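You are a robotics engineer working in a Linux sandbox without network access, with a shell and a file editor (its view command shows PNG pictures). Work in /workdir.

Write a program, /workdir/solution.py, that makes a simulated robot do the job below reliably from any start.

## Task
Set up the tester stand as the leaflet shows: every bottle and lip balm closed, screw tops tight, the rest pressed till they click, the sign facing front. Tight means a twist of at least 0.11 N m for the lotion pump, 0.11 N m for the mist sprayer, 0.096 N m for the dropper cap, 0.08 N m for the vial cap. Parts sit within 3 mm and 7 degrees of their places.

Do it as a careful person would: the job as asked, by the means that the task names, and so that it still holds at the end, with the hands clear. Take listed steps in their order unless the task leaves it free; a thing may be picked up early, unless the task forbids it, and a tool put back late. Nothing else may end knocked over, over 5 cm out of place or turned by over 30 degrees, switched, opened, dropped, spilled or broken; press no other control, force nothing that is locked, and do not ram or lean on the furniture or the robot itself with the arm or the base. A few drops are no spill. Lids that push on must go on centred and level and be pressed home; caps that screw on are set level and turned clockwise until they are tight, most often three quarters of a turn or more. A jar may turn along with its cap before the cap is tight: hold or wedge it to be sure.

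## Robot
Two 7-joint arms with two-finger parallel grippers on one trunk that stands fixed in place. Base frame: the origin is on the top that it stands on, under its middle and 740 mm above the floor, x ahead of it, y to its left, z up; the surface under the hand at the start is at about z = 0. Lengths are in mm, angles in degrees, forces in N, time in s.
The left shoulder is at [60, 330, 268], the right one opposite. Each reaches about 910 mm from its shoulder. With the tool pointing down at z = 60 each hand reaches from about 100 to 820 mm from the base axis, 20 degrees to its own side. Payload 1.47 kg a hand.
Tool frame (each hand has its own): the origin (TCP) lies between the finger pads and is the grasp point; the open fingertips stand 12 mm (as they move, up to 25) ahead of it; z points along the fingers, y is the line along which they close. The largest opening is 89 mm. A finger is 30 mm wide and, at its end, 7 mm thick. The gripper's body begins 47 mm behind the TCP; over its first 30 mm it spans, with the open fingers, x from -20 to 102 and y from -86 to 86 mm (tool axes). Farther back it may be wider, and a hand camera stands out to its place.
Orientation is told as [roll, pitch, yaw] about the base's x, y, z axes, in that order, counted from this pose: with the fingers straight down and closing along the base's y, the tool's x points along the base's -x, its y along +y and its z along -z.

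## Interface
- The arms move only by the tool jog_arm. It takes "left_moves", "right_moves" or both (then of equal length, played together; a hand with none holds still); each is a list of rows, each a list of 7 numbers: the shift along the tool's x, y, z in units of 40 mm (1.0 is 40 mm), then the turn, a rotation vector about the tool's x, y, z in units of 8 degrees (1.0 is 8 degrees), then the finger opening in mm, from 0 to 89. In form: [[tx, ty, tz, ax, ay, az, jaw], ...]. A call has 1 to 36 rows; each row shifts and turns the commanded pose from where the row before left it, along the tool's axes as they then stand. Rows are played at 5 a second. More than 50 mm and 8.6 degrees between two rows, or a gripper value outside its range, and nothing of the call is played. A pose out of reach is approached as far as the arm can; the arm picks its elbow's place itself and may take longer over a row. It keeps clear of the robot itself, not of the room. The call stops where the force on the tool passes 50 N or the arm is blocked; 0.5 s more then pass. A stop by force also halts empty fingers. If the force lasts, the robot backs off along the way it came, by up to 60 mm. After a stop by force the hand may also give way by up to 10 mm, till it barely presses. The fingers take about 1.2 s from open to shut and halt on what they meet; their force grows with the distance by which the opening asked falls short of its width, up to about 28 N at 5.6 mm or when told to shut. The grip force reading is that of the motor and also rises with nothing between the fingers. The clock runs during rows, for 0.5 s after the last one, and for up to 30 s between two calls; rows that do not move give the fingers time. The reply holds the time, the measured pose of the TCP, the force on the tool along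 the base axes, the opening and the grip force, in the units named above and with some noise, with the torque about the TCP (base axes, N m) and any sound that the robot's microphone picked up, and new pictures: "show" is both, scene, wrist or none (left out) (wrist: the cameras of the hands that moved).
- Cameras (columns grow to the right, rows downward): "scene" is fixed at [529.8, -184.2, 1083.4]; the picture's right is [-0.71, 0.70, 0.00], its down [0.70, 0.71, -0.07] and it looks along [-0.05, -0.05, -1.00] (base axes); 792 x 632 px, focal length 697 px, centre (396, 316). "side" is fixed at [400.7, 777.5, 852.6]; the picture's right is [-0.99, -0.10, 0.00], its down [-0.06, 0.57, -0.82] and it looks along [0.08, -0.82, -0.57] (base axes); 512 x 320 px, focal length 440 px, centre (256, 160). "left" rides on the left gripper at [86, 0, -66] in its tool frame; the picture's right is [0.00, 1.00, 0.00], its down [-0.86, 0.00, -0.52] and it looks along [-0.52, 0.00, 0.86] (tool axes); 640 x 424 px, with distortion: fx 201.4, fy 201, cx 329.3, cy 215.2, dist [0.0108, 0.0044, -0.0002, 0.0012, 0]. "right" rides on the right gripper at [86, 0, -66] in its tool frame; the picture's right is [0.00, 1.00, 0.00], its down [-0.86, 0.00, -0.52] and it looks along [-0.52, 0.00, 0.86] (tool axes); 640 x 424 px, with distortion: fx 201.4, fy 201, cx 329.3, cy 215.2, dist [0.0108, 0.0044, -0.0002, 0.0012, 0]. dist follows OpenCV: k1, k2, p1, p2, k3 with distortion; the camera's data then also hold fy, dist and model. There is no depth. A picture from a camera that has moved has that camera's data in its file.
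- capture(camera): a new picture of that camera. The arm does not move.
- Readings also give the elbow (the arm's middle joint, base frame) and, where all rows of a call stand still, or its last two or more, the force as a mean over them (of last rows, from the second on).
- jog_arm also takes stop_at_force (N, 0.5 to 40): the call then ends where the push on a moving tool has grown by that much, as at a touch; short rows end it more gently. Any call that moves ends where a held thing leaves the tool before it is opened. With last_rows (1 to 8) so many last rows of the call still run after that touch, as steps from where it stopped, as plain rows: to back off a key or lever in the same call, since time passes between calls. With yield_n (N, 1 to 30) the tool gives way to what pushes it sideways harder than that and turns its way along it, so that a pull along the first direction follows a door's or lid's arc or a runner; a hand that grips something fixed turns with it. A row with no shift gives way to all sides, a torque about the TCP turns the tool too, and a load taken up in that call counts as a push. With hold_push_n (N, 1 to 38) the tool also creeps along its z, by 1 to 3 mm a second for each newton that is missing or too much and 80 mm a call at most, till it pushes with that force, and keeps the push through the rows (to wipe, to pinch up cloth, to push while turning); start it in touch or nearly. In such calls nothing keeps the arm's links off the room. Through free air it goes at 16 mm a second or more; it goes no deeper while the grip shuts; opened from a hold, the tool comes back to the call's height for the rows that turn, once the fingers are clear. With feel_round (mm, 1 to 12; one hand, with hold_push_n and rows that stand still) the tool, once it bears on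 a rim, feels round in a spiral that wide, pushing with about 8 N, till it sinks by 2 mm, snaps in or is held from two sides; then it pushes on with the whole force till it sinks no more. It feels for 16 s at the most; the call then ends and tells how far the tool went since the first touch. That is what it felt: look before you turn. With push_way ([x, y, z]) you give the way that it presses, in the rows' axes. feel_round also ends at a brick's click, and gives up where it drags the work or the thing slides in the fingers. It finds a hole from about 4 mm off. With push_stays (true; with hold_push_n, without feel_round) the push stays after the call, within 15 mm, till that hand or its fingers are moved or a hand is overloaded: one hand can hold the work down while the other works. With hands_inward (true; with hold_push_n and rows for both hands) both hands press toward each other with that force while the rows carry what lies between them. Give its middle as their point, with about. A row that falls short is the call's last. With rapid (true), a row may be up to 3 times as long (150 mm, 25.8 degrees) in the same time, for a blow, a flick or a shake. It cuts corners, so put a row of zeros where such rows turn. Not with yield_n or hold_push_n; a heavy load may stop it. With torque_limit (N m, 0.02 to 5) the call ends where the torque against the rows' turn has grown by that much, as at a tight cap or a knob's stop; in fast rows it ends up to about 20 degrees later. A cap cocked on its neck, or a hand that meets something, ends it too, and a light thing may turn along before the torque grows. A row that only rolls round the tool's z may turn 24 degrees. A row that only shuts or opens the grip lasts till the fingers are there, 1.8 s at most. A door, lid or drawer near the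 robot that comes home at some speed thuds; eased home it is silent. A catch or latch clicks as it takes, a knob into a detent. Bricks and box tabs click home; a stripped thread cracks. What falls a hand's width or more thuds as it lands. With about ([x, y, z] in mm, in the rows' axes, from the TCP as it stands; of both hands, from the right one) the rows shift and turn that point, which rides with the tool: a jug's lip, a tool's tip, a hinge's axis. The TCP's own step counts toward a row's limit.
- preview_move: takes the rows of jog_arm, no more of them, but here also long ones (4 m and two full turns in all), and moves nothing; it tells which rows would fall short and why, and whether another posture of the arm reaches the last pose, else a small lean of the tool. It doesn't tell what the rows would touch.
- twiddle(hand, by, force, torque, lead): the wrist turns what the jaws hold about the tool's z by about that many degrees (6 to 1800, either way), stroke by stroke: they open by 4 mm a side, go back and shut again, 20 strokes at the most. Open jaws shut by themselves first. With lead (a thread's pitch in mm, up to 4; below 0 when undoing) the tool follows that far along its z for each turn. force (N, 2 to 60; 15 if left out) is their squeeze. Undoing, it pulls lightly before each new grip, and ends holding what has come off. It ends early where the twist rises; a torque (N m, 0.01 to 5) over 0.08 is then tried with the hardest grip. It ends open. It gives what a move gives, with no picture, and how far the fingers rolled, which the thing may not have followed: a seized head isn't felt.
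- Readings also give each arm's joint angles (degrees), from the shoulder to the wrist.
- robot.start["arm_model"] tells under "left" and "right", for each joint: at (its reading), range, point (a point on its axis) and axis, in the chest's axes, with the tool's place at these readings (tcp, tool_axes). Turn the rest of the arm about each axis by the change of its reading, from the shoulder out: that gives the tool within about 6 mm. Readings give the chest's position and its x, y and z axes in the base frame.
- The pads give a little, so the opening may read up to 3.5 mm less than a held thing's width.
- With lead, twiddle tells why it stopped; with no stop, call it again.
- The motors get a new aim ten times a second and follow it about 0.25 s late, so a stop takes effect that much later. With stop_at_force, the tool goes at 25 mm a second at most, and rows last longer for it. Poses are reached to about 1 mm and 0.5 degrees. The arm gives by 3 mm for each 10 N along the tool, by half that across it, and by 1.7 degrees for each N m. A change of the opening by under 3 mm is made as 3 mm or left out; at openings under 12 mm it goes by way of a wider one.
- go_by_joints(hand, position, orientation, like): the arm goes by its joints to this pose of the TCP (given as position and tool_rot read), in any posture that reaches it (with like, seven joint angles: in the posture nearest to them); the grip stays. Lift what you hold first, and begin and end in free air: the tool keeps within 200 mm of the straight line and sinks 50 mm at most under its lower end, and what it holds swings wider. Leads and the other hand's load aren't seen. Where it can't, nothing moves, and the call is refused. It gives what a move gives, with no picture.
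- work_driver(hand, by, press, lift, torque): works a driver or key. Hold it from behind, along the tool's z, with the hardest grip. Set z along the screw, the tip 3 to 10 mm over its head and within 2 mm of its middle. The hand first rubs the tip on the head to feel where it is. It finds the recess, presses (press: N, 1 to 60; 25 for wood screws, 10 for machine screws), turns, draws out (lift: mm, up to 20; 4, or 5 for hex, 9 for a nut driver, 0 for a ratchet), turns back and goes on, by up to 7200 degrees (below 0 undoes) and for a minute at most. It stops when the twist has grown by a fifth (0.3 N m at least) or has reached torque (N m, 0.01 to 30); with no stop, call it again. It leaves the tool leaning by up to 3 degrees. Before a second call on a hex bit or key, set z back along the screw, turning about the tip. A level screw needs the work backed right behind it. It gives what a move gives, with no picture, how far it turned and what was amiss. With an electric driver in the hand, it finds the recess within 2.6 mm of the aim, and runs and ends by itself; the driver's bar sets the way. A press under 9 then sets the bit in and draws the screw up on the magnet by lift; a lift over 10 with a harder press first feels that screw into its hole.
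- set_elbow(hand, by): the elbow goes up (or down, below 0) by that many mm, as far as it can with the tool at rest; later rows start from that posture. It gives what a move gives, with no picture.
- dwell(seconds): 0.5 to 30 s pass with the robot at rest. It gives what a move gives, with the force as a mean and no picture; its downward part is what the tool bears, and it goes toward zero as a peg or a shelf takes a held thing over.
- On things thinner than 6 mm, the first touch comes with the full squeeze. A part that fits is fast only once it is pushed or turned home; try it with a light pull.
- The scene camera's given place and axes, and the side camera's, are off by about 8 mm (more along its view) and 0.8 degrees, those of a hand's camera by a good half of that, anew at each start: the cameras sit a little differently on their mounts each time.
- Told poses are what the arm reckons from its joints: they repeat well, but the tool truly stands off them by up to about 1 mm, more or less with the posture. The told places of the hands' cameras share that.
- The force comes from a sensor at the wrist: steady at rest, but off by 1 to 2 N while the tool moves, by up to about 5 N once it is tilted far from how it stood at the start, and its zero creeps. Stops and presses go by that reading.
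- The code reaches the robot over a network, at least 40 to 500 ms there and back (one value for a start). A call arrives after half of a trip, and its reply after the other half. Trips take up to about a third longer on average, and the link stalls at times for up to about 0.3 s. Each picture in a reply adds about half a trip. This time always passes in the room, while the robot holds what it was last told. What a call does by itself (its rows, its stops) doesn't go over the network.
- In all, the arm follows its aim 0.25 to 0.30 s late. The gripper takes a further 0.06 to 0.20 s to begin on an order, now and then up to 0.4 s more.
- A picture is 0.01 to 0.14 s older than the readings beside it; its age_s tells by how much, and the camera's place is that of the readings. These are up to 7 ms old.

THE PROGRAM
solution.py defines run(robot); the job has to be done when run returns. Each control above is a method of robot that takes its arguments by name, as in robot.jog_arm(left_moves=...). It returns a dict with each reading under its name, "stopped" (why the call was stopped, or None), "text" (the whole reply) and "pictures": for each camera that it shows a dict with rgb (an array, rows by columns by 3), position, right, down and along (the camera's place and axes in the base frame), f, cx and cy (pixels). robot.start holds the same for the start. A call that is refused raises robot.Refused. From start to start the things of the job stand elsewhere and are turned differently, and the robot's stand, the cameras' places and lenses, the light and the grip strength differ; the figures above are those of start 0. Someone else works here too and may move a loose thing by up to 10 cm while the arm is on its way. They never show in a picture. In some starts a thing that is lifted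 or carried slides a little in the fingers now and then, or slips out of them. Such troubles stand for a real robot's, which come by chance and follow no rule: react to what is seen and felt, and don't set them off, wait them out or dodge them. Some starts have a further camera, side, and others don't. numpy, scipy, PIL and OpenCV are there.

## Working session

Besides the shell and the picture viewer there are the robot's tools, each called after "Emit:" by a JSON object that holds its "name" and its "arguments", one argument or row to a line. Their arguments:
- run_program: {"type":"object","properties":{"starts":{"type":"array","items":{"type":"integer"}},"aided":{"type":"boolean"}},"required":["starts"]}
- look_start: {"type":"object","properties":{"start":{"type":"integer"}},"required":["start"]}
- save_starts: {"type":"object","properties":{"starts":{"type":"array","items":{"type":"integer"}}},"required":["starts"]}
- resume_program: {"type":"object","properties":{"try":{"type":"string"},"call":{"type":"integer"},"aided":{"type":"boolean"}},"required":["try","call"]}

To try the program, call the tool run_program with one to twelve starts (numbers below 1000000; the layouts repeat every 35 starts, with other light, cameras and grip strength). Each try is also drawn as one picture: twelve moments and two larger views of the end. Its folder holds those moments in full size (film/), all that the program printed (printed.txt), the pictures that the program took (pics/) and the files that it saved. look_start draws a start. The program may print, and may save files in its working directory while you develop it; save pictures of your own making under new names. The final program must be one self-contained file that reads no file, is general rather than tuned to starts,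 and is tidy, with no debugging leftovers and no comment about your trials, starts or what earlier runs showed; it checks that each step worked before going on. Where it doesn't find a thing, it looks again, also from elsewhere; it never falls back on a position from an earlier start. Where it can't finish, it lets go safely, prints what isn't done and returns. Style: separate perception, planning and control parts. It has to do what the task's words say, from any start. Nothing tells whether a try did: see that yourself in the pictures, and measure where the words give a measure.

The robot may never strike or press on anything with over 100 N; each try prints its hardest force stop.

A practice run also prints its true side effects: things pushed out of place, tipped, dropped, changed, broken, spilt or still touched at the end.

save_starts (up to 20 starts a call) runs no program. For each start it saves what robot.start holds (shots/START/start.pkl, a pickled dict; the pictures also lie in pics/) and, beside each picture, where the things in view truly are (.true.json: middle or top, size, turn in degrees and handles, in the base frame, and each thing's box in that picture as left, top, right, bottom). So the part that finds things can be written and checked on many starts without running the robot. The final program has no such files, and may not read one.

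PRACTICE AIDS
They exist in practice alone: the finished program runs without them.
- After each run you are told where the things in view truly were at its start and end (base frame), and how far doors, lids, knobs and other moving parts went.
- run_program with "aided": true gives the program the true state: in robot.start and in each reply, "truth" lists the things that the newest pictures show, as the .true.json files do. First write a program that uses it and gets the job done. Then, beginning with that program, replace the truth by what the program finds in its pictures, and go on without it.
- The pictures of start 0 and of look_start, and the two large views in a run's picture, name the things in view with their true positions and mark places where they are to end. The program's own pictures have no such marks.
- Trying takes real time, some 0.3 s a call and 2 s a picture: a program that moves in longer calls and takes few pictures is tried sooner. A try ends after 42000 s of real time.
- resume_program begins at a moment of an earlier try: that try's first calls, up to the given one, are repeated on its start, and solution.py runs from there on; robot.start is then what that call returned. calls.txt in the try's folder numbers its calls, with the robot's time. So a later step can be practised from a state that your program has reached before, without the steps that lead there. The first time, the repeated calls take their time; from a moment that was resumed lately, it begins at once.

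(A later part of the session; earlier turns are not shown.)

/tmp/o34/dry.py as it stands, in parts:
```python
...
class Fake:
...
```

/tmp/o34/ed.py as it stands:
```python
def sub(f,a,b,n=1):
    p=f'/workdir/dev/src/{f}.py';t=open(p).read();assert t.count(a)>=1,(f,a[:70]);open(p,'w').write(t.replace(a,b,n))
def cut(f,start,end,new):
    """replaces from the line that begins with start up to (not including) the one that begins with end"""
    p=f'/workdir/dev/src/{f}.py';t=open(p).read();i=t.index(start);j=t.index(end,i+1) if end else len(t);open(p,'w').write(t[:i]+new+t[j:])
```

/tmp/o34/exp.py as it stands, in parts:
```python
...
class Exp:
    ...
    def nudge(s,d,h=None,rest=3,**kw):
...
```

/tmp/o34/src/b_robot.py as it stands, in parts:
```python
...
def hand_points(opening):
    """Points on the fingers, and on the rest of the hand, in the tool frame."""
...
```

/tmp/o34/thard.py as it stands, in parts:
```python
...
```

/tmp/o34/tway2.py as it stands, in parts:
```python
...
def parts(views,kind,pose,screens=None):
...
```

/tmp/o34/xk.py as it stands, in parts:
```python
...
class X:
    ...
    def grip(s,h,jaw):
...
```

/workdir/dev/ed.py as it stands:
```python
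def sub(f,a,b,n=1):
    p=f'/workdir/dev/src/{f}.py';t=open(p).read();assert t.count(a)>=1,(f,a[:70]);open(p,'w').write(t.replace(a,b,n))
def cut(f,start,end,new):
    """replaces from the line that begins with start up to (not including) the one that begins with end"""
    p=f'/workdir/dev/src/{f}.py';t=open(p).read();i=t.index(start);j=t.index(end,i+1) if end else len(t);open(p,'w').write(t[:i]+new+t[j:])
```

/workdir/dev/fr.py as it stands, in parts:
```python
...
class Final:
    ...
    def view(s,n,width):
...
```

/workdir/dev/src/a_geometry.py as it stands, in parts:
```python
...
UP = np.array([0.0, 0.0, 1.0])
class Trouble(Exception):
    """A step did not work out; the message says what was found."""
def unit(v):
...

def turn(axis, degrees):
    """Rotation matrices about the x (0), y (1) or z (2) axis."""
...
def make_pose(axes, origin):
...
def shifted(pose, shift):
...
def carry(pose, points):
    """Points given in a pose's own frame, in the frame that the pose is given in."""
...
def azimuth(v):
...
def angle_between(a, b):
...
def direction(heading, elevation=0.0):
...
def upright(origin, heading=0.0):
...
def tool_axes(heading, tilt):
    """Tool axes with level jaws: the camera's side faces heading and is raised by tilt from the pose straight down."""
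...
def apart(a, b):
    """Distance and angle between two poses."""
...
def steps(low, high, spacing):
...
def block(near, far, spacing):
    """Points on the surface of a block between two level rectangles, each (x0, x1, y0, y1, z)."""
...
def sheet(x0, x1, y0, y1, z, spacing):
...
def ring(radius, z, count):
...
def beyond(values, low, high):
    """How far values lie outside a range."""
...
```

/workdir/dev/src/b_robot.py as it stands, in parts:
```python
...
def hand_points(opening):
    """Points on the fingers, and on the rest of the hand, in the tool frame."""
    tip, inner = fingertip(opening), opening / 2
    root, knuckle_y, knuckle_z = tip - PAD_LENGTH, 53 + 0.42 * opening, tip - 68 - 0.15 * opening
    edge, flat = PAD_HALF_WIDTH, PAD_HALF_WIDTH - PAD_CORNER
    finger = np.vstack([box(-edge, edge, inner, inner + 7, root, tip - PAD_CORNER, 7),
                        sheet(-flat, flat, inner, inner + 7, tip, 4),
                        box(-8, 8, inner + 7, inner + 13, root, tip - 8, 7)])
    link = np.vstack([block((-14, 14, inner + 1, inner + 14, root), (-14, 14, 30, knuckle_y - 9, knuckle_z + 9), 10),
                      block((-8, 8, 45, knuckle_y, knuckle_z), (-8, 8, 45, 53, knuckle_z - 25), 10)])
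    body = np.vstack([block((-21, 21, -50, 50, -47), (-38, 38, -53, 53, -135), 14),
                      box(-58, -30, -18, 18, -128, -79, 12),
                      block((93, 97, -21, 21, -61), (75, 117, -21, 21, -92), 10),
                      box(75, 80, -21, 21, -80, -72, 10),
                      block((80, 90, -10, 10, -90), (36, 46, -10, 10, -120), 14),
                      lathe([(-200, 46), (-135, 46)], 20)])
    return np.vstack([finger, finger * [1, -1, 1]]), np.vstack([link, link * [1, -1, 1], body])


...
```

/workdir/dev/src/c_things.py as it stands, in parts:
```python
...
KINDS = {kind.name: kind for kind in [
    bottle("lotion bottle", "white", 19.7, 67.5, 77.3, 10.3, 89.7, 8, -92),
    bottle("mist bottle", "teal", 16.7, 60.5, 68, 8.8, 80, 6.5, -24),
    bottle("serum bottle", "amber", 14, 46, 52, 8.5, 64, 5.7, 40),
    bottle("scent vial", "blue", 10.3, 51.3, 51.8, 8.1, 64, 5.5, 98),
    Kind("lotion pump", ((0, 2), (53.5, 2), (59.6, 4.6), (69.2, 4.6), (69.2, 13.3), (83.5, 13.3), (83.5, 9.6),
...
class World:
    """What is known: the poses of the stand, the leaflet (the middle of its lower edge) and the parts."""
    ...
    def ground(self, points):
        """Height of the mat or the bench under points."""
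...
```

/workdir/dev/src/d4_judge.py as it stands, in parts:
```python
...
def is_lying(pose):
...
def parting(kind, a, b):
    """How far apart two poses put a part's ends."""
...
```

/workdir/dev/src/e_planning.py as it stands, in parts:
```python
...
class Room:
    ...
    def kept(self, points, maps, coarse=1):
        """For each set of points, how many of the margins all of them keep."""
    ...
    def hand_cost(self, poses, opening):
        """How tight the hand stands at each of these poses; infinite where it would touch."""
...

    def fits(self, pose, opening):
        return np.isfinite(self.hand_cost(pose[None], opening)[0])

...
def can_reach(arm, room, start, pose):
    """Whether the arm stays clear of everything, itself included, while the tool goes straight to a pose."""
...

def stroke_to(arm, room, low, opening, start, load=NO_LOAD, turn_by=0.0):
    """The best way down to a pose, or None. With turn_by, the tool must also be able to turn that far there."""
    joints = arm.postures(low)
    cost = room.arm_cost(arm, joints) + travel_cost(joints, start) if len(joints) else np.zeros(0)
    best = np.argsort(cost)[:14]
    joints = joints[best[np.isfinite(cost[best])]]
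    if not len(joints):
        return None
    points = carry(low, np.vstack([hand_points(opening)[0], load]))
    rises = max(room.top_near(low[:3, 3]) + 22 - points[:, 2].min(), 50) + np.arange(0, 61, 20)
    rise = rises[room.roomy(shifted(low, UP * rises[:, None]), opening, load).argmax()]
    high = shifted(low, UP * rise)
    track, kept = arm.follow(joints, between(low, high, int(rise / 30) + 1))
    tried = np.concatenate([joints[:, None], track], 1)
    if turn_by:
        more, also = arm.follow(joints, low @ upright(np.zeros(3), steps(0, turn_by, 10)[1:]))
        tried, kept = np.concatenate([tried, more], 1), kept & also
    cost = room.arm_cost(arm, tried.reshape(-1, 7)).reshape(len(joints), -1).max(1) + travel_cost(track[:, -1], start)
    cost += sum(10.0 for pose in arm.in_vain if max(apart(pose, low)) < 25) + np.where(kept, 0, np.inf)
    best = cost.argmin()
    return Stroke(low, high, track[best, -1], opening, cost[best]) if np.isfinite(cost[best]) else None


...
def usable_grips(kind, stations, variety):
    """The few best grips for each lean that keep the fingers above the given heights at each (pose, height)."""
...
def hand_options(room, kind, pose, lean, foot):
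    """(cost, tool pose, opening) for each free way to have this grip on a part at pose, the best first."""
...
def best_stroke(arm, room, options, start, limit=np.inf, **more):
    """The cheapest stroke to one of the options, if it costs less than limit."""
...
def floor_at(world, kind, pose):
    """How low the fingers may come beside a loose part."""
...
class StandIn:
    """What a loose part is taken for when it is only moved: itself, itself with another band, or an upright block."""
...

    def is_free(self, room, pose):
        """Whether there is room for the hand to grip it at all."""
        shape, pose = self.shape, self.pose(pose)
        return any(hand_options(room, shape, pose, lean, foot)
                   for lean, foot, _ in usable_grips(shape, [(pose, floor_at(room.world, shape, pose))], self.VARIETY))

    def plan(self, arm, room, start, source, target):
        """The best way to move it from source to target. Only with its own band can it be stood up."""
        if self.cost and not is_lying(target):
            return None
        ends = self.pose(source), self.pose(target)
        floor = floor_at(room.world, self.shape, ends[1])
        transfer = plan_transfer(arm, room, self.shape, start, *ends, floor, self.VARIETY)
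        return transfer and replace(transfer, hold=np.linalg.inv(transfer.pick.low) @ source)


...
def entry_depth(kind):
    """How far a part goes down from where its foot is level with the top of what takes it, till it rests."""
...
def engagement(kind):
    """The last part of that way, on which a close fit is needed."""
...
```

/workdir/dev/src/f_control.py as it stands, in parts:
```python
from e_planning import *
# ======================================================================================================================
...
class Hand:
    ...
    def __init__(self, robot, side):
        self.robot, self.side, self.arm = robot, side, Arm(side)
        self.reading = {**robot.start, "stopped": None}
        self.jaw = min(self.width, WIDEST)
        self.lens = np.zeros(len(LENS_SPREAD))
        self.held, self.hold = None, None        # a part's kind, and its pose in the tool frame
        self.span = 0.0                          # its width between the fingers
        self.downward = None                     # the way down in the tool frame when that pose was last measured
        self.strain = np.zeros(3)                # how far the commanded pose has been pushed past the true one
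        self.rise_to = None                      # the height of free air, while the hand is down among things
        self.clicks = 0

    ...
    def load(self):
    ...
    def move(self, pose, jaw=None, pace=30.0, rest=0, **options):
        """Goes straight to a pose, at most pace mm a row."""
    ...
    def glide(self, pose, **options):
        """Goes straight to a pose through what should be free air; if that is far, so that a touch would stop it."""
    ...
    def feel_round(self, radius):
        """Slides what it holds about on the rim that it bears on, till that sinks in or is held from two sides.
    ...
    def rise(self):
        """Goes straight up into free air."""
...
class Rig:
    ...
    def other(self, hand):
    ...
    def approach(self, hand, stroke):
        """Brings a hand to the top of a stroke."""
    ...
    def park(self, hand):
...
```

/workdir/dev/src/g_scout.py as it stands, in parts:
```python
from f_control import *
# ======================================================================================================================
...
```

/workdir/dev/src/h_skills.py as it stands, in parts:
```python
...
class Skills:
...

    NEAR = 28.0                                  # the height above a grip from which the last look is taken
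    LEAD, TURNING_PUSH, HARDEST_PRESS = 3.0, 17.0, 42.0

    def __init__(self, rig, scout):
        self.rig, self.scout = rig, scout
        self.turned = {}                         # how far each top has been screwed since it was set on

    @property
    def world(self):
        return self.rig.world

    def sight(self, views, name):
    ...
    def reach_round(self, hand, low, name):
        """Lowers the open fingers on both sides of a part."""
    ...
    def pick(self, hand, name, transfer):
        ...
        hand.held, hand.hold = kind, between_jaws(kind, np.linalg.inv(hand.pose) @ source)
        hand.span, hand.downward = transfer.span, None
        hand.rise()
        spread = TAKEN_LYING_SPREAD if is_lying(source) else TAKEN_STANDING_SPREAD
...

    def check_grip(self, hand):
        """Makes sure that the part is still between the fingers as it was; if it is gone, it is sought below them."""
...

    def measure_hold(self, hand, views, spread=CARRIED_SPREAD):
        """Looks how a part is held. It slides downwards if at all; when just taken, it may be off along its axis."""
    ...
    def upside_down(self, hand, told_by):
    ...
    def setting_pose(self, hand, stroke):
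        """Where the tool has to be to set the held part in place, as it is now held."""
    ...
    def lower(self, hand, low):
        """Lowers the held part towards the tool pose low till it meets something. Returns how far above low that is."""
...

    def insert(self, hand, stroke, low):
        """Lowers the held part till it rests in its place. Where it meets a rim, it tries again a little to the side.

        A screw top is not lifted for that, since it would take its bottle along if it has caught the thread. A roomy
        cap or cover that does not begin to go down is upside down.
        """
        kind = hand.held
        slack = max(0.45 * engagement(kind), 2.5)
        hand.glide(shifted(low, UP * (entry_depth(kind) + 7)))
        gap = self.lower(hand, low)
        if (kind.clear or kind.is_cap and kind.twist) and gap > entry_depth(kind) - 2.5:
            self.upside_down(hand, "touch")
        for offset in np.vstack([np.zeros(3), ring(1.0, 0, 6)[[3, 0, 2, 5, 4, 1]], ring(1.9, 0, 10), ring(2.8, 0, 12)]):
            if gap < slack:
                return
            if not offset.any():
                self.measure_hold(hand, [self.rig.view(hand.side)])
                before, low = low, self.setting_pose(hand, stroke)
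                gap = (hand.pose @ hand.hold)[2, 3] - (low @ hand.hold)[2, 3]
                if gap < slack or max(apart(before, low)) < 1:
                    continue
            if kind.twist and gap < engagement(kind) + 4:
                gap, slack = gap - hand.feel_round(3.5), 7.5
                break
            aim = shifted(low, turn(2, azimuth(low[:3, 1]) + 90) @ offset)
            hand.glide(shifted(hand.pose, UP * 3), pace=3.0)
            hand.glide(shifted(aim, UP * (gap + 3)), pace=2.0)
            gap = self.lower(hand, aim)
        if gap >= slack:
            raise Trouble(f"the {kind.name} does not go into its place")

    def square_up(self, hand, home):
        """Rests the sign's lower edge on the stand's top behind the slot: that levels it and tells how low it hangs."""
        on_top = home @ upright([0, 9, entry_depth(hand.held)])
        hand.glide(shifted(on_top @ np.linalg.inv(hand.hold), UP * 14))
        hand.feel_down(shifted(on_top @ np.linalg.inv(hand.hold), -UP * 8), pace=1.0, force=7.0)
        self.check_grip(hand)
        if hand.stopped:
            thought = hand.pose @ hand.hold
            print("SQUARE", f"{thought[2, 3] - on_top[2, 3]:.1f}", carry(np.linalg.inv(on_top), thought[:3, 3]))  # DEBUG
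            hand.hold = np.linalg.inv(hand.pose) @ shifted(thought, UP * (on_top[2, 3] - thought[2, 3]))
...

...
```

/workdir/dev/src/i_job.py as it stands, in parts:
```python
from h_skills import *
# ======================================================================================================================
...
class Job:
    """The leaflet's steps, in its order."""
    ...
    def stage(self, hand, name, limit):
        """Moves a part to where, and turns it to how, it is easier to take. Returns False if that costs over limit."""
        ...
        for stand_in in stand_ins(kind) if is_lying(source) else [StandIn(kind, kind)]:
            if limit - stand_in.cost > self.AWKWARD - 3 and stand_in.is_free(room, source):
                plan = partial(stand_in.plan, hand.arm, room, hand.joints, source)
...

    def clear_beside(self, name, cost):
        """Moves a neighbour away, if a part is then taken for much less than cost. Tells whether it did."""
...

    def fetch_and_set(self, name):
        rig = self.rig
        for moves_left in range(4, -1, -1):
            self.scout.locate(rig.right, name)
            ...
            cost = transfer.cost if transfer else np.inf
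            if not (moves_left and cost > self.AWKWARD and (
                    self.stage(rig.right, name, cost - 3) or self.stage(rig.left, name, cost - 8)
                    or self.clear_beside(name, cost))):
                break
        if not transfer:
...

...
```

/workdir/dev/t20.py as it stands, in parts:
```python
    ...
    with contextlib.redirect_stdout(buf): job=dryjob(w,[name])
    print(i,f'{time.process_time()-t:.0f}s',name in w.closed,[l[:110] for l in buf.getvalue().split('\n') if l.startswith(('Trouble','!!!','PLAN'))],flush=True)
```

```bash
cd /workdir/dev; cat > /tmp/e1.py <<'E'
import sys; sys.path.insert(0,'/workdir/dev')
from ed import *
sub('b_robot','''    body = np.vstack([block((-21, 21, -50, 50, -47), (-38, 38, -53, 53, -135), 14),
''','''    body = np.vstack([block((-22, 22, -50, 50, -47), (-38, 38, -53, 53, -135), 14),
                      *[sheet(x, x, -50, 50, -46, 4) for x in (-22.5, 22.5)],
''')
sub('e_planning','''def stroke_to(arm, room, low''','''def alike(a, b):
    """Whether two tool poses put the fingers in about the same places."""
    return any(max(apart(a, b @ upright(np.zeros(3), roll))) < 25 for roll in (0.0, 180.0))


def stroke_to(arm, room, low''')
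sub('e_planning','''sum(10.0 for pose in arm.in_vain if max(apart(pose, low)) < 25)''','''sum(18.0 for pose in arm.in_vain if alike(pose, low))''')
sub('e_planning','''    def fits(self, pose, opening):''','''    def lets_slide(self, points):
        """Whether these points of the handled part keep off all else."""
        return self.kept(points[None].astype(np.float32), self.beside[:1])[0] == 1

    def fits(self, pose, opening):''')
open('/workdir/dev/src/e_planning.py','a').write('''

PUSH_GAP = 4.0                                   # between the fingertips and a part, before they push it


def pushing_poses(world, kind, pose, way):
    """Tool poses with the shut fingertips behind a loose part, to push it that way, and how skewed each push is."""
    heading, tilt, aside = (a.ravel() for a in np.meshgrid(np.arange(0.0, 360, 30), steps(-36, 36, 9), steps(-6, 6, 3)))
    axes, side = tool_axes(azimuth(way) + heading, tilt), np.cross(UP, way)
    skin, middle = carry(pose, kind.skin(2.0)), carry(pose, UP * kind.middle)
    fingers = hand_points(0)[0] @ axes.swapaxes(1, 2)
    height = floor_at(world, kind, pose) + 0.5 - fingers[..., 2].min(1)
    lead = np.where(fingers[..., 2] + height[:, None] < skin[:, 2].max() + 2, fingers @ way, -np.inf)
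    foremost = (lead > lead.max(1, keepdims=True) - 1)[..., None]
    contact = (fingers * foremost).sum(1) / foremost.sum(1)
    places = (np.outer((skin @ way).min() - PUSH_GAP - lead.max(1), way) + np.outer(height, UP)
              + np.outer(middle @ side + aside - contact @ side, side))
    too_high = beyond(contact[:, 2] + height - middle[2], -np.inf, 0) / (skin[:, 2].max() - middle[2])
    return make_pose(axes, places)[too_high < 0.7], (4 * too_high + 0.3 * np.abs(aside))[too_high < 0.7]


def plan_nudge(arm, room, name, start, cost_onward, limit):
    """The best push that slides a loose part out of a tight place; None if none is within limit.

    Returns the stroke down behind the part and the shift of the push. A lying part is pushed along its axis.
    """
    world, kind, pose, best = room.world, KINDS[name], room.world.parts[name], None
    headings = azimuth(pose[:3, 2]) + np.arange(0.0, 360, 180 if is_lying(pose) else 45)
    for way in direction(headings):
        poses, cost = pushing_poses(world, kind, pose, way)
        tight = room.hand_cost(poses, 0)
        for length in np.arange(4.0, 53, 4):
            end = shifted(pose, way * (length - PUSH_GAP))
            skin = carry(end, kind.skin(3.0, 1.5))
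            free = np.flatnonzero(np.isfinite(tight))
            if not len(free) or not room.lets_slide(skin) or np.ptp(world.ground(np.vstack([skin, pose[:3, 3]]))):
                break
            tight[free] = np.maximum(tight[free], room.hand_cost(shifted(poses[free], way * length), 0))
            if length > 20 and length % 8 == 0 and np.isfinite(tight).any():
                onward = cost_onward(end)
                options = [(cost[i] + tight[i], poses[i], 0) for i in np.argsort(cost + tight)]
                stroke = best_stroke(arm, room, options, start, limit - onward) if onward < limit else None
                if stroke and can_reach(arm, room, stroke.joints, shifted(stroke.low, way * length)):
                    best, limit = (stroke, way * length), stroke.cost + onward
    return best
''')
sub('h_skills','''    def check_grip(self, hand):''','''    def nudge(self, hand, name, stroke, shift):
        """Slides a loose part along with the shut fingertips."""
        self.rig.approach(hand, stroke)
        self.reach_round(hand, stroke.low, name)
        hand.move(shifted(stroke.low, shift), pace=2.0, stop_at_force=5.0)
        way = unit(shift)
        pushed = (hand.pose[:3, 3] - stroke.low[:3, 3]) @ way - PUSH_GAP
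        print("NUDGE", name, f"{pushed:.1f} of {np.linalg.norm(shift) - PUSH_GAP:.0f}", hand.stopped)  # DEBUG
        if hand.stopped:
            hand.arm.in_vain.append(stroke.low)
        self.world.parts[name] = shifted(self.world.parts[name], way * max(pushed, 0))
        hand.move(shifted(hand.pose, -way * min(PUSH_GAP + pushed, PUSH_GAP)), pace=2.0)
        hand.rise()

    def check_grip(self, hand):''')
sub('i_job','''    def fetch_and_set(self, name):''','''    def nudge(self, hand, name, limit):
        """Pushes a part out of a place that is too tight for a good grip. Returns False if that costs over limit."""
        kind = KINDS[name]
        if not (kind.short or is_lying(self.world.parts[name])):
            return False
        self.rig.park(self.rig.other(hand))
        room = self.rig.room(hand, [name])

        def cost_onward(pose):
            cost, can_be_moved = self.cost_onward(name, pose), StandIn(kind, kind).is_free(room, pose)
            return min(cost, self.AWKWARD + 5) if can_be_moved else cost

        best = plan_nudge(hand.arm, room, name, hand.joints, cost_onward, limit)
        if best:
            self.skills.nudge(hand, name, *best)
        return bool(best)

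    def make_easier(self, name, cost):
        """Moves a part, or its neighbour, if that is better than to take it as it lies. Tells whether it did."""
        right, left, fair = self.rig.right, self.rig.left, min(cost, 2.4 * self.AWKWARD)
        return (self.stage(right, name, fair - 3) or self.stage(left, name, fair - 8) or self.clear_beside(name, cost)
                or self.nudge(right, name, cost - 8) or self.nudge(left, name, cost - 12)
                or cost > fair and (self.stage(right, name, cost - 3) or self.stage(left, name, cost - 8)))

    def fetch_and_set(self, name):''')
sub('i_job','''            if not (moves_left and cost > self.AWKWARD and (
                    self.stage(rig.right, name, cost - 3) or self.stage(rig.left, name, cost - 8)
                    or self.clear_beside(name, cost))):
''','''            if not (moves_left and cost > self.AWKWARD and self.make_easier(name, cost)):
''')
E
python /tmp/e1.py; sed -i "s/'PLAN'))\]/'PLAN','NUDGE'))]/" t20.py thard.py; python t20.py
```

```text
0 43s False ['PLAN purple cap 14.2 right span17 [15.9 -0.  26.8] (-215, -35, 29, 5.9) (-125, -35, 35, 0.8)', 'Trouble: no way is found to bring the slim cover to its place.', 'Trouble: no way is found to bring the slim cover to its place.']
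1 44s False ['PLAN purple cap 13.7 right span17 [16.6 -0.  26.3] (-215, -40, 35, 4.8) (-45, -40, 35, 1.2)', 'Trouble: no way is found to bring the slim cover to its place.', 'Trouble: no way is found to bring the slim cover to its place.']
2 46s False ['PLAN purple cap 14.2 right span17 [15.9 -0.  26.8] (-215, -35, 29, 5.9) (-125, -35, 35, 0.8)', 'Trouble: no way is found to bring the slim cover to its place.', 'Trouble: no way is found to bring the slim cover to its place.']
3 49s False ['PLAN purple cap 13.7 right span17 [16.6 -0.  26.3] (-215, -40, 35, 4.8) (-45, -40, 35, 1.2)', 'Trouble: no way is found to bring the slim cover to its place.', 'Trouble: no way is found to bring the slim cover to its place.']
4 35s True ['PLAN purple cap 14.2 right span17 [15.9 -0.  26.8] (-215, -35, 29, 5.9) (-125, -35, 35, 0.8)', 'NUDGE slim cover 20.0 of 20 None', 'PLAN slim cover 21.0 right span22 [ 1.3  0.  19.6] (-268, -10, 40, 9.2) (-45, -10, 40, 2.2)', 'PLAN slim cover 4.7 right span22 [-20.8   0.   22.8] (-225, -10, 40, 0.9) (-245, 80, 40, 1.3)']
```

```bash
cd /workdir/dev; cat > _t.py <<'E'
from dryjob import *
w=World(**pickle.load(open('worlds/h20_slim.pkl','rb')));w.missing=set();name='slim cover';kind=KINDS[name];pose=w.parts[name]
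inv=np.linalg.inv(w.stand)
print({n:carry(inv,w.middle(n)).round().tolist() for n in w.parts if n not in w.seated})
robot=Fake({'left':np.array([51.1,-4.4,4.1,99.1,.4,85.3,-124.9]),'right':np.array([-72.5,-22.3,44.2,121.2,15.8,75.7,145.5])})
job=Job(robot);job.rig.world=w;job.rig.park(job.rig.left);hand=job.rig.right
room=job.rig.room(hand,[name,'purple cap'])
for way in direction(azimuth(pose[:3,2])+np.array([0,180.])):
    poses,cost=pushing_poses(w,kind,pose,way);tight=room.hand_cost(poses,0);print('way',azimuth(way)-135,len(poses),np.isfinite(tight).sum())
    for length in np.arange(4.,53,4):
        end=shifted(pose,way*(length-PUSH_GAP));skin=carry(end,kind.skin(3.,1.5));free=np.flatnonzero(np.isfinite(tight))
        if not len(free): break
        tight[free]=np.maximum(tight[free],room.hand_cost(shifted(poses[free],way*length),0))
        i=np.argmin(cost+tight)
        print(length,room.lets_slide(skin),np.isfinite(tight).sum(),round(cost[i]+tight[i],1),carry(inv,poses[i][:3,3]).round(),(inv[:3,:3]@poses[i][:3,2]).round(2))
E
python _t.py
```

```text
{'sign': [-0.0, 120.0, 105.0], 'pink cap': [191.0, -49.0, 18.0], 'slim cover': [205.0, 91.0, 19.0], 'yellow cap': [309.0, -26.0, 18.0], 'yellow tube': [52.0, -121.0, 43.0], 'green cap': [260.0, -144.0, 18.0], 'pink tube': [-215.0, 19.0, 44.0], 'purple cap': [184.0, 136.0, 17.0], 'green tube': [-323.0, 31.0, 43.0], 'purple tube': [-196.0, 154.0, 36.0], 'vial cap': [169.0, -138.0, 18.0]}
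way -82.62724424474001 310 84
4.0 False 76 1.3 [201. 130.  37.] [ 0.  -0.3 -0.9]
8.0 True 58 2.0 [201. 130.  37.] [ 0.  -0.3 -0.9]
12.0 False 30 3.9 [204. 130.  37.] [ 0.  -0.3 -0.9]
16.0 True 14 4.4 [203. 132.  37.] [ 0.1 -0.5 -0.9]
20.0 True 2 6.3 [206. 133.  37.] [ 0.1 -0.5 -0.9]
24.0 True 2 12.3 [206. 133.  37.] [ 0.1 -0.5 -0.9]
28.0 True 0 inf [201. 121.  37.] [-0.6 -0.1 -0.8]
way -262.62724424474004 310 67
4.0 False 46 2.2 [213.  52.  37.] [-0.   0.3 -0.9]
8.0 True 38 2.8 [205.  49.  37.] [ 0.2  0.4 -0.9]
12.0 True 28 3.5 [211.  50.  37.] [-0.1  0.5 -0.9]
16.0 True 18 5.4 [214.  50.  37.] [-0.1  0.5 -0.9]
20.0 True 4 9.3 [217.  51.  37.] [-0.1  0.5 -0.9]
24.0 True 2 20.3 [217.  51.  37.] [-0.1  0.5 -0.9]
28.0 True 0 inf [210.  61.  37.] [ 0.6  0.1 -0.8]
```

```bash
cd /workdir/dev; python - <<'E'
from ed import *
sub('e_planning','kind.skin(3.0, 1.5))','kind.skin(3.0, 3.0))')
sub('e_planning','np.arange(4.0, 53, 4)','np.arange(4.0, 45, 4)')
sub('e_planning','if length > 20 and length % 8 == 0 and np.isfinite(tight).any():','if length in (20, 24, 32, 44) and np.isfinite(tight).any():')
sub('e_planning','steps(-36, 36, 9)','steps(-35, 35, 7)')
E
python t20.py 1 & python t20.py 0; wait
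```

```text
0 60s True ['PLAN purple cap 14.2 right span17 [15.9 -0.  26.8] (-215, -35, 29, 5.9) (-125, -35, 35, 0.8)', 'NUDGE slim cover 16.0 of 16 None', 'PLAN slim cover 34.2 right span22 [ 1.3 -0.  19.6] (-263, -10, 40, 24.1) (-315, -10, 40, 1.4)', '!!! jog leaves the reach [ 108.1   38.1 -126.2  153.1 -132.3  -59.6 -104.7]', 'PLAN slim cover 5.4 right span22 [-20.8   0.   22.8] (-135, -10, 40, 0.5) (-245, 80, 40, 2.4)']
0 60s True ['PLAN purple cap 14.2 right span17 [15.9 -0.  26.8] (-215, -35, 29, 5.9) (-125, -35, 35, 0.8)', 'NUDGE slim cover 16.0 of 16 None', 'PLAN slim cover 34.2 right span22 [ 1.3 -0.  19.6] (-263, -10, 40, 24.1) (-315, -10, 40, 1.4)', '!!! jog leaves the reach [ 108.1   38.1 -126.2  153.1 -132.3  -59.6 -104.7]', 'PLAN slim cover 5.4 right span22 [-20.8   0.   22.8] (-135, -10, 40, 0.5) (-245, 80, 40, 2.4)']
1 57s True ['PLAN purple cap 14.2 right span17 [15.9 -0.  26.8] (-215, -35, 29, 5.9) (-125, -35, 35, 0.8)', 'NUDGE slim cover 20.0 of 20 None', 'PLAN slim cover 23.3 right span22 [ 1.3  0.  19.6] (-261, -10, 40, 13.3) (-315, -10, 40, 1.4)', 'PLAN slim cover 5.4 right span22 [-20.8   0.   22.8] (-135, -10, 40, 0.5) (-245, 80, 40, 2.4)']
1 62s True ['PLAN purple cap 13.7 right span17 [16.6 -0.  26.3] (-215, -40, 35, 4.8) (-45, -40, 35, 1.2)', 'NUDGE slim cover 16.0 of 16 None', 'PLAN slim cover 44.1 right span22 [ 1.3  0.  19.6] (-261, -10, 40, 34.1) (-315, -10, 40, 1.3)', 'PLAN slim cover 4.6 right span22 [-20.8   0.   22.8] (-135, -10, 40, 0.5) (-245, 80, 40, 1.7)']
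2 60s True ['PLAN purple cap 14.2 right span17 [15.9 -0.  26.8] (-215, -35, 29, 5.9) (-125, -35, 35, 0.8)', 'NUDGE slim cover 16.0 of 16 None', 'PLAN slim cover 32.6 right span22 [ 1.3  0.  19.6] (-261, -10, 34, 22.6) (-315, -10, 40, 1.3)', 'PLAN slim cover 4.6 right span22 [-20.8   0.   22.8] (-135, -10, 40, 0.5) (-245, 80, 40, 1.7)']
2 62s True ['PLAN purple cap 14.2 right span17 [15.9 -0.  26.8] (-215, -35, 29, 5.9) (-125, -35, 35, 0.8)', 'NUDGE slim cover 16.0 of 16 None', 'PLAN slim cover 34.2 right span22 [ 1.3  0.  19.6] (-265, -10, 40, 24.1) (-315, -10, 40, 1.4)', '!!! jog leaves the reach [ 109.2   38.5 -126.6  153.3 -132.2  -59.3 -101.3]', 'PLAN slim cover 5.4 right span22 [-20.8   0.   22.8] (-135, -10, 40, 0.5) (-245, 80, 40, 2.4)']
3 61s True ['PLAN purple cap 14.2 right span17 [15.9 -0.  26.8] (-215, -35, 29, 5.9) (-125, -35, 35, 0.8)', 'NUDGE slim cover 16.0 of 16 None', 'PLAN slim cover 44.6 right span22 [ 1.3  0.  19.6] (-260, -10, 34, 34.6) (-315, -10, 40, 1.3)', 'PLAN slim cover 4.6 right span22 [-20.8   0.   22.8] (-135, -10, 40, 0.5) (-245, 80, 40, 1.7)']
3 60s True ['PLAN purple cap 13.7 right span17 [16.6 -0.  26.3] (-215, -40, 35, 4.8) (-45, -40, 35, 1.2)', 'NUDGE slim cover 16.0 of 16 None', 'PLAN slim cover 27.7 right span22 [ 1.3  0.  19.6] (-262, -10, 34, 17.7) (-315, -10, 40, 1.3)', 'PLAN slim cover 4.6 right span22 [-20.8   0.   22.8] (-135, -10, 40, 0.5) (-245, 80, 40, 1.7)']
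4 51s True ['PLAN purple cap 14.2 right span17 [15.9 -0.  26.8] (-215, -35, 29, 5.9) (-125, -35, 35, 0.8)', 'NUDGE slim cover 16.0 of 16 None', 'PLAN slim cover 21.9 right span22 [-1.3 -0.  19.6] (-88, 10, 40, 11.8) (-90, 10, 40, 1.4)', 'PLAN slim cover 4.8 right span22 [-20.8   0.   22.8] (-90, -10, 40, 0.5) (-245, 80, 40, 1.9)']
4 62s True ['PLAN purple cap 14.2 right span17 [15.9 -0.  26.8] (-215, -35, 29, 5.9) (-125, -35, 35, 0.8)', 'NUDGE slim cover 16.0 of 16 None', 'PLAN slim cover 29.5 right span22 [ 1.3  0.  19.6] (-265, -10, 40, 19.3) (-225, -10, 40, 1.2)', 'PLAN slim cover 4.8 right span22 [-20.8   0.   22.8] (-45, -10, 40, 0.4) (-245, 80, 40, 1.9)']
```

```bash
cd /workdir/dev; python - <<'E'
from ed import *
cut('e_planning','    def is_free(self, room, pose):','    def plan(self, arm, room, start, source, target):','''    def tightness(self, room, pose):
        """The cost of the easiest grip on it; infinite if there is no room for the hand at all."""
        shape, pose, least = self.shape, self.pose(pose), np.inf
        for lean, foot, cost in usable_grips(shape, [(pose, floor_at(room.world, shape, pose))], self.VARIETY):
            if cost < least - 1:
                least = min([least, *(cost + option[0] for option in hand_options(room, shape, pose, lean, foot))])
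        return least

''')
cut('e_planning','def plan_nudge(',None,'''def plan_nudge(arm, room, name, start):
    """The best push that slides a loose part out of a tight place, a lying one along its axis; None if none helps.

    Returns the stroke down behind the part, and the shift of the push.
    """
    world, kind, pose, best = room.world, KINDS[name], room.world.parts[name], None
    tightness = partial(StandIn(kind, kind).tightness, room)
    failures = sum(np.linalg.norm(tried[:3, 3] - world.middle(name)) < 35 for tried in arm.in_vain)
    now, limit = tightness(pose) + 8 * failures, np.inf
    for way in direction(azimuth(pose[:3, 2]) + np.arange(0.0, 360, 180 if is_lying(pose) else 45)) if now > 12 else []:
        poses, skew = pushing_poses(world, kind, pose, way)
        tight = room.hand_cost(poses, 0)
        for length in np.arange(4.0, 45, 4):
            end, free = shifted(pose, way * (length - PUSH_GAP)), np.flatnonzero(np.isfinite(tight))
            skin = carry(end, kind.skin(3.0, 3.0))
            if not len(free) or not room.lets_slide(skin) or np.ptp(world.ground(np.vstack([skin, pose[:3, 3]]))):
                break
            tight[free] = np.maximum(tight[free], room.hand_cost(shifted(poses[free], way * length), 0))
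            after = tightness(end) if length in (20, 24, 32, 44) and np.isfinite(tight).any() else np.inf
            if after < now - 6:
                options = [(skew[i] + tight[i], poses[i], 0) for i in np.argsort(skew + tight)]
                stroke = best_stroke(arm, room, options, start, min(limit - after, 25))
                if stroke and can_reach(arm, room, stroke.joints, shifted(stroke.low, way * length)):
                    best, limit = (stroke, way * length), stroke.cost + after
    return best
''')
sub('i_job','stand_in.is_free(room, source)','stand_in.tightness(room, source) < limit')
cut('i_job','    def nudge(self, hand, name, limit):','    def fetch_and_set','''    def nudge(self, hand, name):
        """Pushes a low part out of a place that is too tight for a good grip. Tells whether it did."""
        if not (KINDS[name].short or is_lying(self.world.parts[name])):
            return False
        self.rig.park(self.rig.other(hand))
        best = plan_nudge(hand.arm, self.rig.room(hand, [name]), name, hand.joints)
        if best:
            self.skills.nudge(hand, name, *best)
        return bool(best)

    def make_easier(self, name, cost):
        """Moves a part, or its neighbour, if that is better than to take it as it lies. Tells whether it did."""
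        right, left, fair = self.rig.right, self.rig.left, min(cost, 1.7 * self.AWKWARD)
        return (self.stage(right, name, fair - 3) or self.stage(left, name, fair - 8)
                or self.clear_beside(name, cost) or self.nudge(right, name) or self.nudge(left, name)
                or cost > fair and (self.stage(right, name, cost - 3) or self.stage(left, name, cost - 8)))

''')
sub('i_job','range(4, -1, -1)','range(5, -1, -1)')
E
python t20.py 1 > /tmp/a.txt & python thard.py; wait; cut -c1-420 /tmp/a.txt
```

```text
0 38s True ['PLAN purple cap 14.2 right span17 [15.9 -0.  26.8] (-215, -35, 29, 5.9) (-125, -35, 35, 0.8)', 'NUDGE slim cover 20.0 of 20 None', 'PLAN slim cover 21.9 right span22 [ 2.5  0.  18.5] (-263, -15, 40, 10.4) (-45, -15, 40, 1.4)', 'PLAN slim cover 4.6 right span22 [-20.8   0.   22.8] (-225, -10, 40, 0.4) (-245, 80, 40, 1.8)']
1 51s True ['PLAN purple cap 14.2 right span17 [15.9 -0.  26.8] (-215, -35, 29, 5.9) (-125, -35, 35, 0.8)', 'NUDGE slim cover 20.0 of 20 None', 'PLAN slim cover 23.3 right span22 [ 1.3  0.  19.6] (-261, -10, 40, 13.3) (-315, -10, 40, 1.4)', 'PLAN slim cover 5.4 right span22 [-20.8   0.   22.8] (-135, -10, 40, 0.5) (-245, 80, 40, 2.4)']
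2 40s True ['PLAN purple cap 14.2 right span17 [15.9 -0.  26.8] (-215, -35, 29, 5.9) (-125, -35, 35, 0.8)', 'NUDGE slim cover 20.0 of 20 None', 'PLAN slim cover 21.8 right span22 [ 2.5  0.  18.5] (-261, -15, 40, 10.3) (-45, -15, 40, 1.4)', 'PLAN slim cover 4.6 right span22 [-20.8   0.   22.8] (-225, -10, 40, 0.4) (-245, 80, 40, 1.8)']
3 52s True ['PLAN purple cap 14.2 right span17 [15.9 -0.  26.8] (-215, -35, 29, 5.9) (-125, -35, 35, 0.8)', 'NUDGE slim cover 20.0 of 20 None', 'PLAN slim cover 23.0 right span22 [ 1.3  0.  19.6] (-260, -10, 40, 13.0) (-315, -10, 40, 1.3)', 'PLAN slim cover 4.6 right span22 [-20.8   0.   22.8] (-135, -10, 40, 0.5) (-245, 80, 40, 1.7)']
4 35s True ['PLAN purple cap 14.2 right span17 [15.9 -0.  26.8] (-215, -35, 29, 5.9) (-125, -35, 35, 0.8)', 'NUDGE slim cover 20.0 of 20 None', 'PLAN slim cover 21.7 right span22 [ 1.3  0.  19.6] (-265, -10, 40, 10.1) (-45, -10, 40, 2.2)', 'PLAN slim cover 4.7 right span22 [-20.8   0.   22.8] (-225, -10, 40, 0.9) (-245, 80, 40, 1.3)']Traceback (most recent call last):
  File "/workdir/dev/thard.py", line 5, in <module>
    w=World(**pickle.load(open(f'worlds/{f}.pkl','rb')));t=time.process_time();buf=io.StringIO();w.missing=set()
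TypeError: World.__init__() got an unexpected keyword argument 'felt'
```

```bash
cd /workdir/dev; sed -i "s/w=World(\*\*pickle.load(open(f'worlds\/{f}.pkl','rb')))/w=World(**{k:v for k,v in pickle.load(open(f'worlds\/{f}.pkl','rb')).items() if k!='felt'})/" thard.py
python - <<'E'
from ed import *
cut('h_skills','    def insert(self, hand, stroke, low):','    def square_up','''    def insert(self, hand, stroke, low):
        """Lowers the held part till it rests in its place. Where it meets a rim, its hold is measured again.

        A screw top is not lifted from there, since it would take its bottle along if it has caught the thread. A roomy
        cap or cover that does not begin to go down is upside down.
        """
        kind = hand.held
        slack = max(0.45 * engagement(kind), 2.5)
        hand.glide(shifted(low, UP * (entry_depth(kind) + 7)))
        gap = self.lower(hand, low)
        if (kind.clear or kind.is_cap and kind.twist) and gap > entry_depth(kind) - 2.5:
            self.upside_down(hand, "touch")
        if gap < slack:
            return
        self.measure_hold(hand, [self.rig.view(hand.side)])
        before, low = low, self.setting_pose(hand, stroke)
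        gap = (hand.pose @ hand.hold)[2, 3] - (low @ hand.hold)[2, 3]
        if gap < slack and not kind.short:
            return
        if kind.twist and gap < engagement(kind) + 4:
            done = gap < slack or gap - hand.feel_round(3.5) < 7.5
        else:
            done = self.feel_about(hand, low, gap, slack, self.SIDESTEPS[int(max(apart(before, low)) < 1):])
        if not done:
            self.misses[kind.name] += 1
            raise Trouble(f"the {kind.name} does not go into its place")

    def feel_about(self, hand, low, gap, slack, sidesteps):
        """Lifts the held part off a rim and lowers it again, a little to each side, till it goes in. Tells if it did.

        A top must be felt to drop, since it may also give way in the fingers. The first time that it misses, it is
        soon taken anew; at once, if it has slid.
        """
        kind = hand.held
        if kind.on:
            slid = kind.short and parting(kind, hand.hold, hand.taken) > 2
            slack, sidesteps = min(slack, gap - 4), sidesteps[:7 * (not slid) + 11 * self.misses[kind.name]]
        for sidestep in sidesteps:
            aim = shifted(low, turn(2, azimuth(low[:3, 1]) + 90) @ sidestep)
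            hand.glide(shifted(hand.pose, UP * 3), pace=3.0)
            hand.glide(shifted(aim, UP * (gap + 3)), pace=2.0)
            gap = self.lower(hand, aim)
            if gap < slack:
                return True
        return False

''')
sub('h_skills','''    LEAD, TURNING_PUSH, HARDEST_PRESS = 3.0, 17.0, 42.0
''','''    LEAD, TURNING_PUSH, HARDEST_PRESS = 3.0, 17.0, 42.0
    SIDESTEPS = np.vstack([np.zeros(3), ring(1.0, 0, 6)[[3, 0, 2, 5, 4, 1]], ring(1.9, 0, 10), ring(2.8, 0, 12)])
''')
sub('h_skills','''since it was set on
''','''since it was set on
        self.misses = dict.fromkeys(KINDS, 0)    # how often each part has not gone into its place
''')
sub('h_skills','''        hand.span, hand.downward = transfer.span, None
''','''        hand.taken, hand.span, hand.downward = hand.hold, transfer.span, None
''')
sub('f_control','''        self.span = 0.0  ''','''        self.taken = None                        # that pose when the fingers closed on it
        self.span = 0.0  ''')
E
(python thard.py h23_cap h26_cap h26_slim hard0_b > /tmp/a.txt &) ; python thard.py hard10_b hard0_loti hard0_drop hard3_roll hard5_drop | cut -c1-420; sleep 30; cut -c1-420 /tmp/a.txt
```

```text
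hard10_b 33s False ['Trouble: no way is found to bring the dropper cap to its place.', 'Trouble: no way is found to bring the dropper cap to its place.']
hard0_loti 6s True ['PLAN lotion pump 21.6 right span27 [-53.    0.   57.2] (-65, -29, 35, 9.0) (0, -30, 45, 0.5)', 'PLAN lotion pump 5.5 right span27 [-83.1   0.   33.7] (0, -10, 45, 0.6) (-225, 80, 45, 2.0)']
hard0_drop 21s True ['PLAN dropper cap 14.2 right span6 [-16.3  -0.   17.3] (-258, 10, 24, 4.6) (-225, 10, 24, 0.3)', 'PLAN dropper cap 8.4 right span23 [-59.2   0.   17.4] (-225, 0, 35, 1.7) (-245, 90, 41, 3.9)']
hard3_roll 50s True ['PLAN roller insert 22.7 right span21 [12.  10.5 20.5] (-3, -10, 39, 11.2) (0, -10, 39, 1.4)', 'PLAN roller insert 7.5 right span15 [-23.2   0.   20.5] (-270, 0, 33, 0.8) (-225, 90, 33, 1.8)']
hard5_drop 41s True ['PLAN dropper cap 17.1 right span6 [16.6  0.  17.2] (-209, 0, 24, 9.2) (0, 0, 24, 1.2)', 'PLAN dropper cap 6.0 right span23 [-59.   0.  25.] (-180, -5, 41, 0.5) (-245, 85, 41, 2.6)']
h23_cap 25s True ['PLAN purple cap 13.6 right span17 [-18.3   0.   31.7] (-305, 30, 35, 3.2) (5, 30, 35, 0.4)', 'PLAN green cap 21.4 right span17 [-2.7  0.  15. ] (-245, 55, 35, 0.9) (-45, -10, 35, 1.4)', 'PLAN green cap 18.2 right span17 [-9.5 -0.  19.7] (-225, -20, 29, 3.2) (-225, 5, 35, 1.3)', 'PLAN green cap 12.7 right span17 [-18.5  -0.   21.3] (-225, -5, 35, 2.3) (-245, 85, 35, 5.9)']
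h26_cap 2s True ['PLAN green cap 9.2 right span17 [ 2.5 -0.  31.2] (-95, -15, 35, 3.4) (-35, -15, 35, 1.1)']
h26_slim 36s True ['PLAN slim cover 14.4 right span27 [ 10.5 -13.4  18.8] (-71, -40, 45, 4.6) (-45, -40, 45, 0.6)', 'PLAN slim cover 5.6 right span22 [-21.    0.   17.5] (-135, 0, 40, 0.9) (-245, 90, 40, 2.5)']
hard0_b 33s True ['PLAN dropper cap 22.6 right span6 [13.5 -0.  21.7] (-81, -5, 18, 9.8) (-45, -5, 24, 0.8)', 'PLAN dropper cap 5.5 right span23 [-59.  -0.  25.] (-225, -5, 41, 0.5) (-245, 85, 41, 2.1)']
```

```bash
cd /workdir/dev; python - <<'E'
from ed import *
cut('h_skills','    def insert(self, hand, stroke, low):','    def square_up','''    def insert(self, hand, stroke, low):
        """Lowers the held part till it rests in its place. Where it meets a rim, it feels about for its way in.

        A push-on top must then be felt to drop, since it may also give way in the fingers. A screw top is not lifted
        off its neck, since it would take its bottle along if it has caught the thread. A roomy cap or cover that does
        not begin to go down is upside down.
        """
        kind = hand.held
        slack = max(0.45 * engagement(kind), 2.5)
        hand.glide(shifted(low, UP * (entry_depth(kind) + 7)))
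        gap = self.lower(hand, low)
        if (kind.clear or kind.is_cap and kind.twist) and gap > entry_depth(kind) - 2.5:
            self.upside_down(hand, "touch")
        if gap < slack:
            return
        self.measure_hold(hand, [self.rig.view(hand.side)])
        before, low = low, self.setting_pose(hand, stroke)
        gap = (hand.pose @ hand.hold)[2, 3] - (low @ hand.hold)[2, 3]
        goal = engagement(kind) + 4 if kind.twist else min(slack, gap - 4) if kind.on else slack
        gap = self.feel_about(hand, low, gap, goal, self.SIDESTEPS[int(max(apart(before, low)) < 1):])
        if gap >= goal or gap >= slack and gap - hand.feel_round(3.5) >= 7.5:
            self.misses[kind.name] += 1
            raise Trouble(f"the {kind.name} does not go into its place")

    def feel_about(self, hand, low, gap, goal, sidesteps):
        """Lifts the held part and lowers it a little to each side, till its gap above low is under goal. Returns that.

        A top is easily lost in this way, so that at first only a few sides are tried; none if it has slid.
        """
        kind = hand.held
        slid = kind.short and parting(kind, hand.hold, hand.taken) > 2
        for sidestep in sidesteps[:7 * (not slid) + 11 * self.misses[kind.name]] if kind.on else sidesteps:
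            if gap < goal:
                break
            aim = shifted(low, turn(2, azimuth(low[:3, 1]) + 90) @ sidestep)
            hand.glide(shifted(hand.pose, UP * 3), pace=3.0)
            hand.glide(shifted(aim, UP * (gap + 3)), pace=2.0)
            gap = self.lower(hand, aim)
        return gap

''')
E
cat harness.py | head -20; cat > _t.py <<'E'
from dryjob import *
w=World(**{k:v for k,v in pickle.load(open('worlds/hard10_b.pkl','rb')).items() if k!='felt'});inv=np.linalg.inv(w.stand)
print({n:carry(inv,w.middle(n)).round().tolist()+[round(azimuth(w.parts[n][:3,2])-135),round(angle_between(w.parts[n][:3,2],UP))] for n in w.parts if n not in w.seated});print(carry(inv,w.leaflet[:3,3]))
E
python _t.py
```

```text
"""Development only: logs every robot call and keeps the pictures."""
import sys,time,pickle,re,os,json,numpy as np
sys.path.insert(0,'/workdir/dev/src')
np.set_printoptions(precision=1,suppress=True,linewidth=220)
def f(v,n=1): return '['+','.join(f'{x:.{n}f}' for x in v)+']'
class Logged:
    def __init__(s,robot,quiet=True):
        s._r=robot;s.job=None;s.start=robot.start;s.Refused=robot.Refused;s.n=0;s.t0=time.time();s.last=robot.start
        s.out=open('out.txt','w',buffering=1);s.pk=open('pics.pkl','wb');s.real=sys.stdout
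        if quiet: sys.stdout=s.out
        pickle.dump(('start',{k:v for k,v in robot.start.items() if k!='pictures'}),s.pk)
        for c,p in robot.start.get('pictures',{}).items(): s.keep(c,p)
    def keep(s,c,p):
        pickle.dump(('pic',s.n,c,{k:v for k,v in p.items() if k!='rgb'},{k:v for k,v in s.last.items() if k.startswith(('left_','right_','truth'))}),s.pk);s.pk.flush()
    def __getattr__(s,name):
        fn=getattr(s._r,name)
        def call(**kw):
            s.n+=1
            try: r=fn(**kw)
            except s._r.Refused as e:
{'sign': [1.0, 121.0, 105.0, -79, 0], 'dropper cap': [239.0, 290.0, 11.0, -13, 90], 'green cap': [314.0, -1.0, 17.0, -75, 0], 'roller insert': [332.0, 156.0, 8.0, -193, 90], 'purple cap': [175.0, -51.0, 18.0, -241, 0], 'pink tube': [-156.0, -91.0, 44.0, -27, 0], 'yellow tube': [71.0, -119.0, 43.0, 3, 0], 'wide cover': [259.0, -94.0, 21.0, -99, 0], 'yellow cap': [377.0, 70.0, 9.0, 23, 90], 'green tube': [-327.0, -65.0, 44.0, -2, 0], 'purple tube': [-211.0, -41.0, 44.0, 43, 0], 'pink cap': [372.0, -124.0, 9.0, -208, 0], 'vial cap': [403.0, -144.0, 10.0, -114, 90], 'slim cover': [313.0, -144.0, 20.0, 0, 90]}
[  5.  261.3  -0.1]
```

```bash
cd /workdir/dev; python build.py; ls resume.txt
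```

```text
3419 lines
ls: cannot access 'resume.txt': No such file or directory
```

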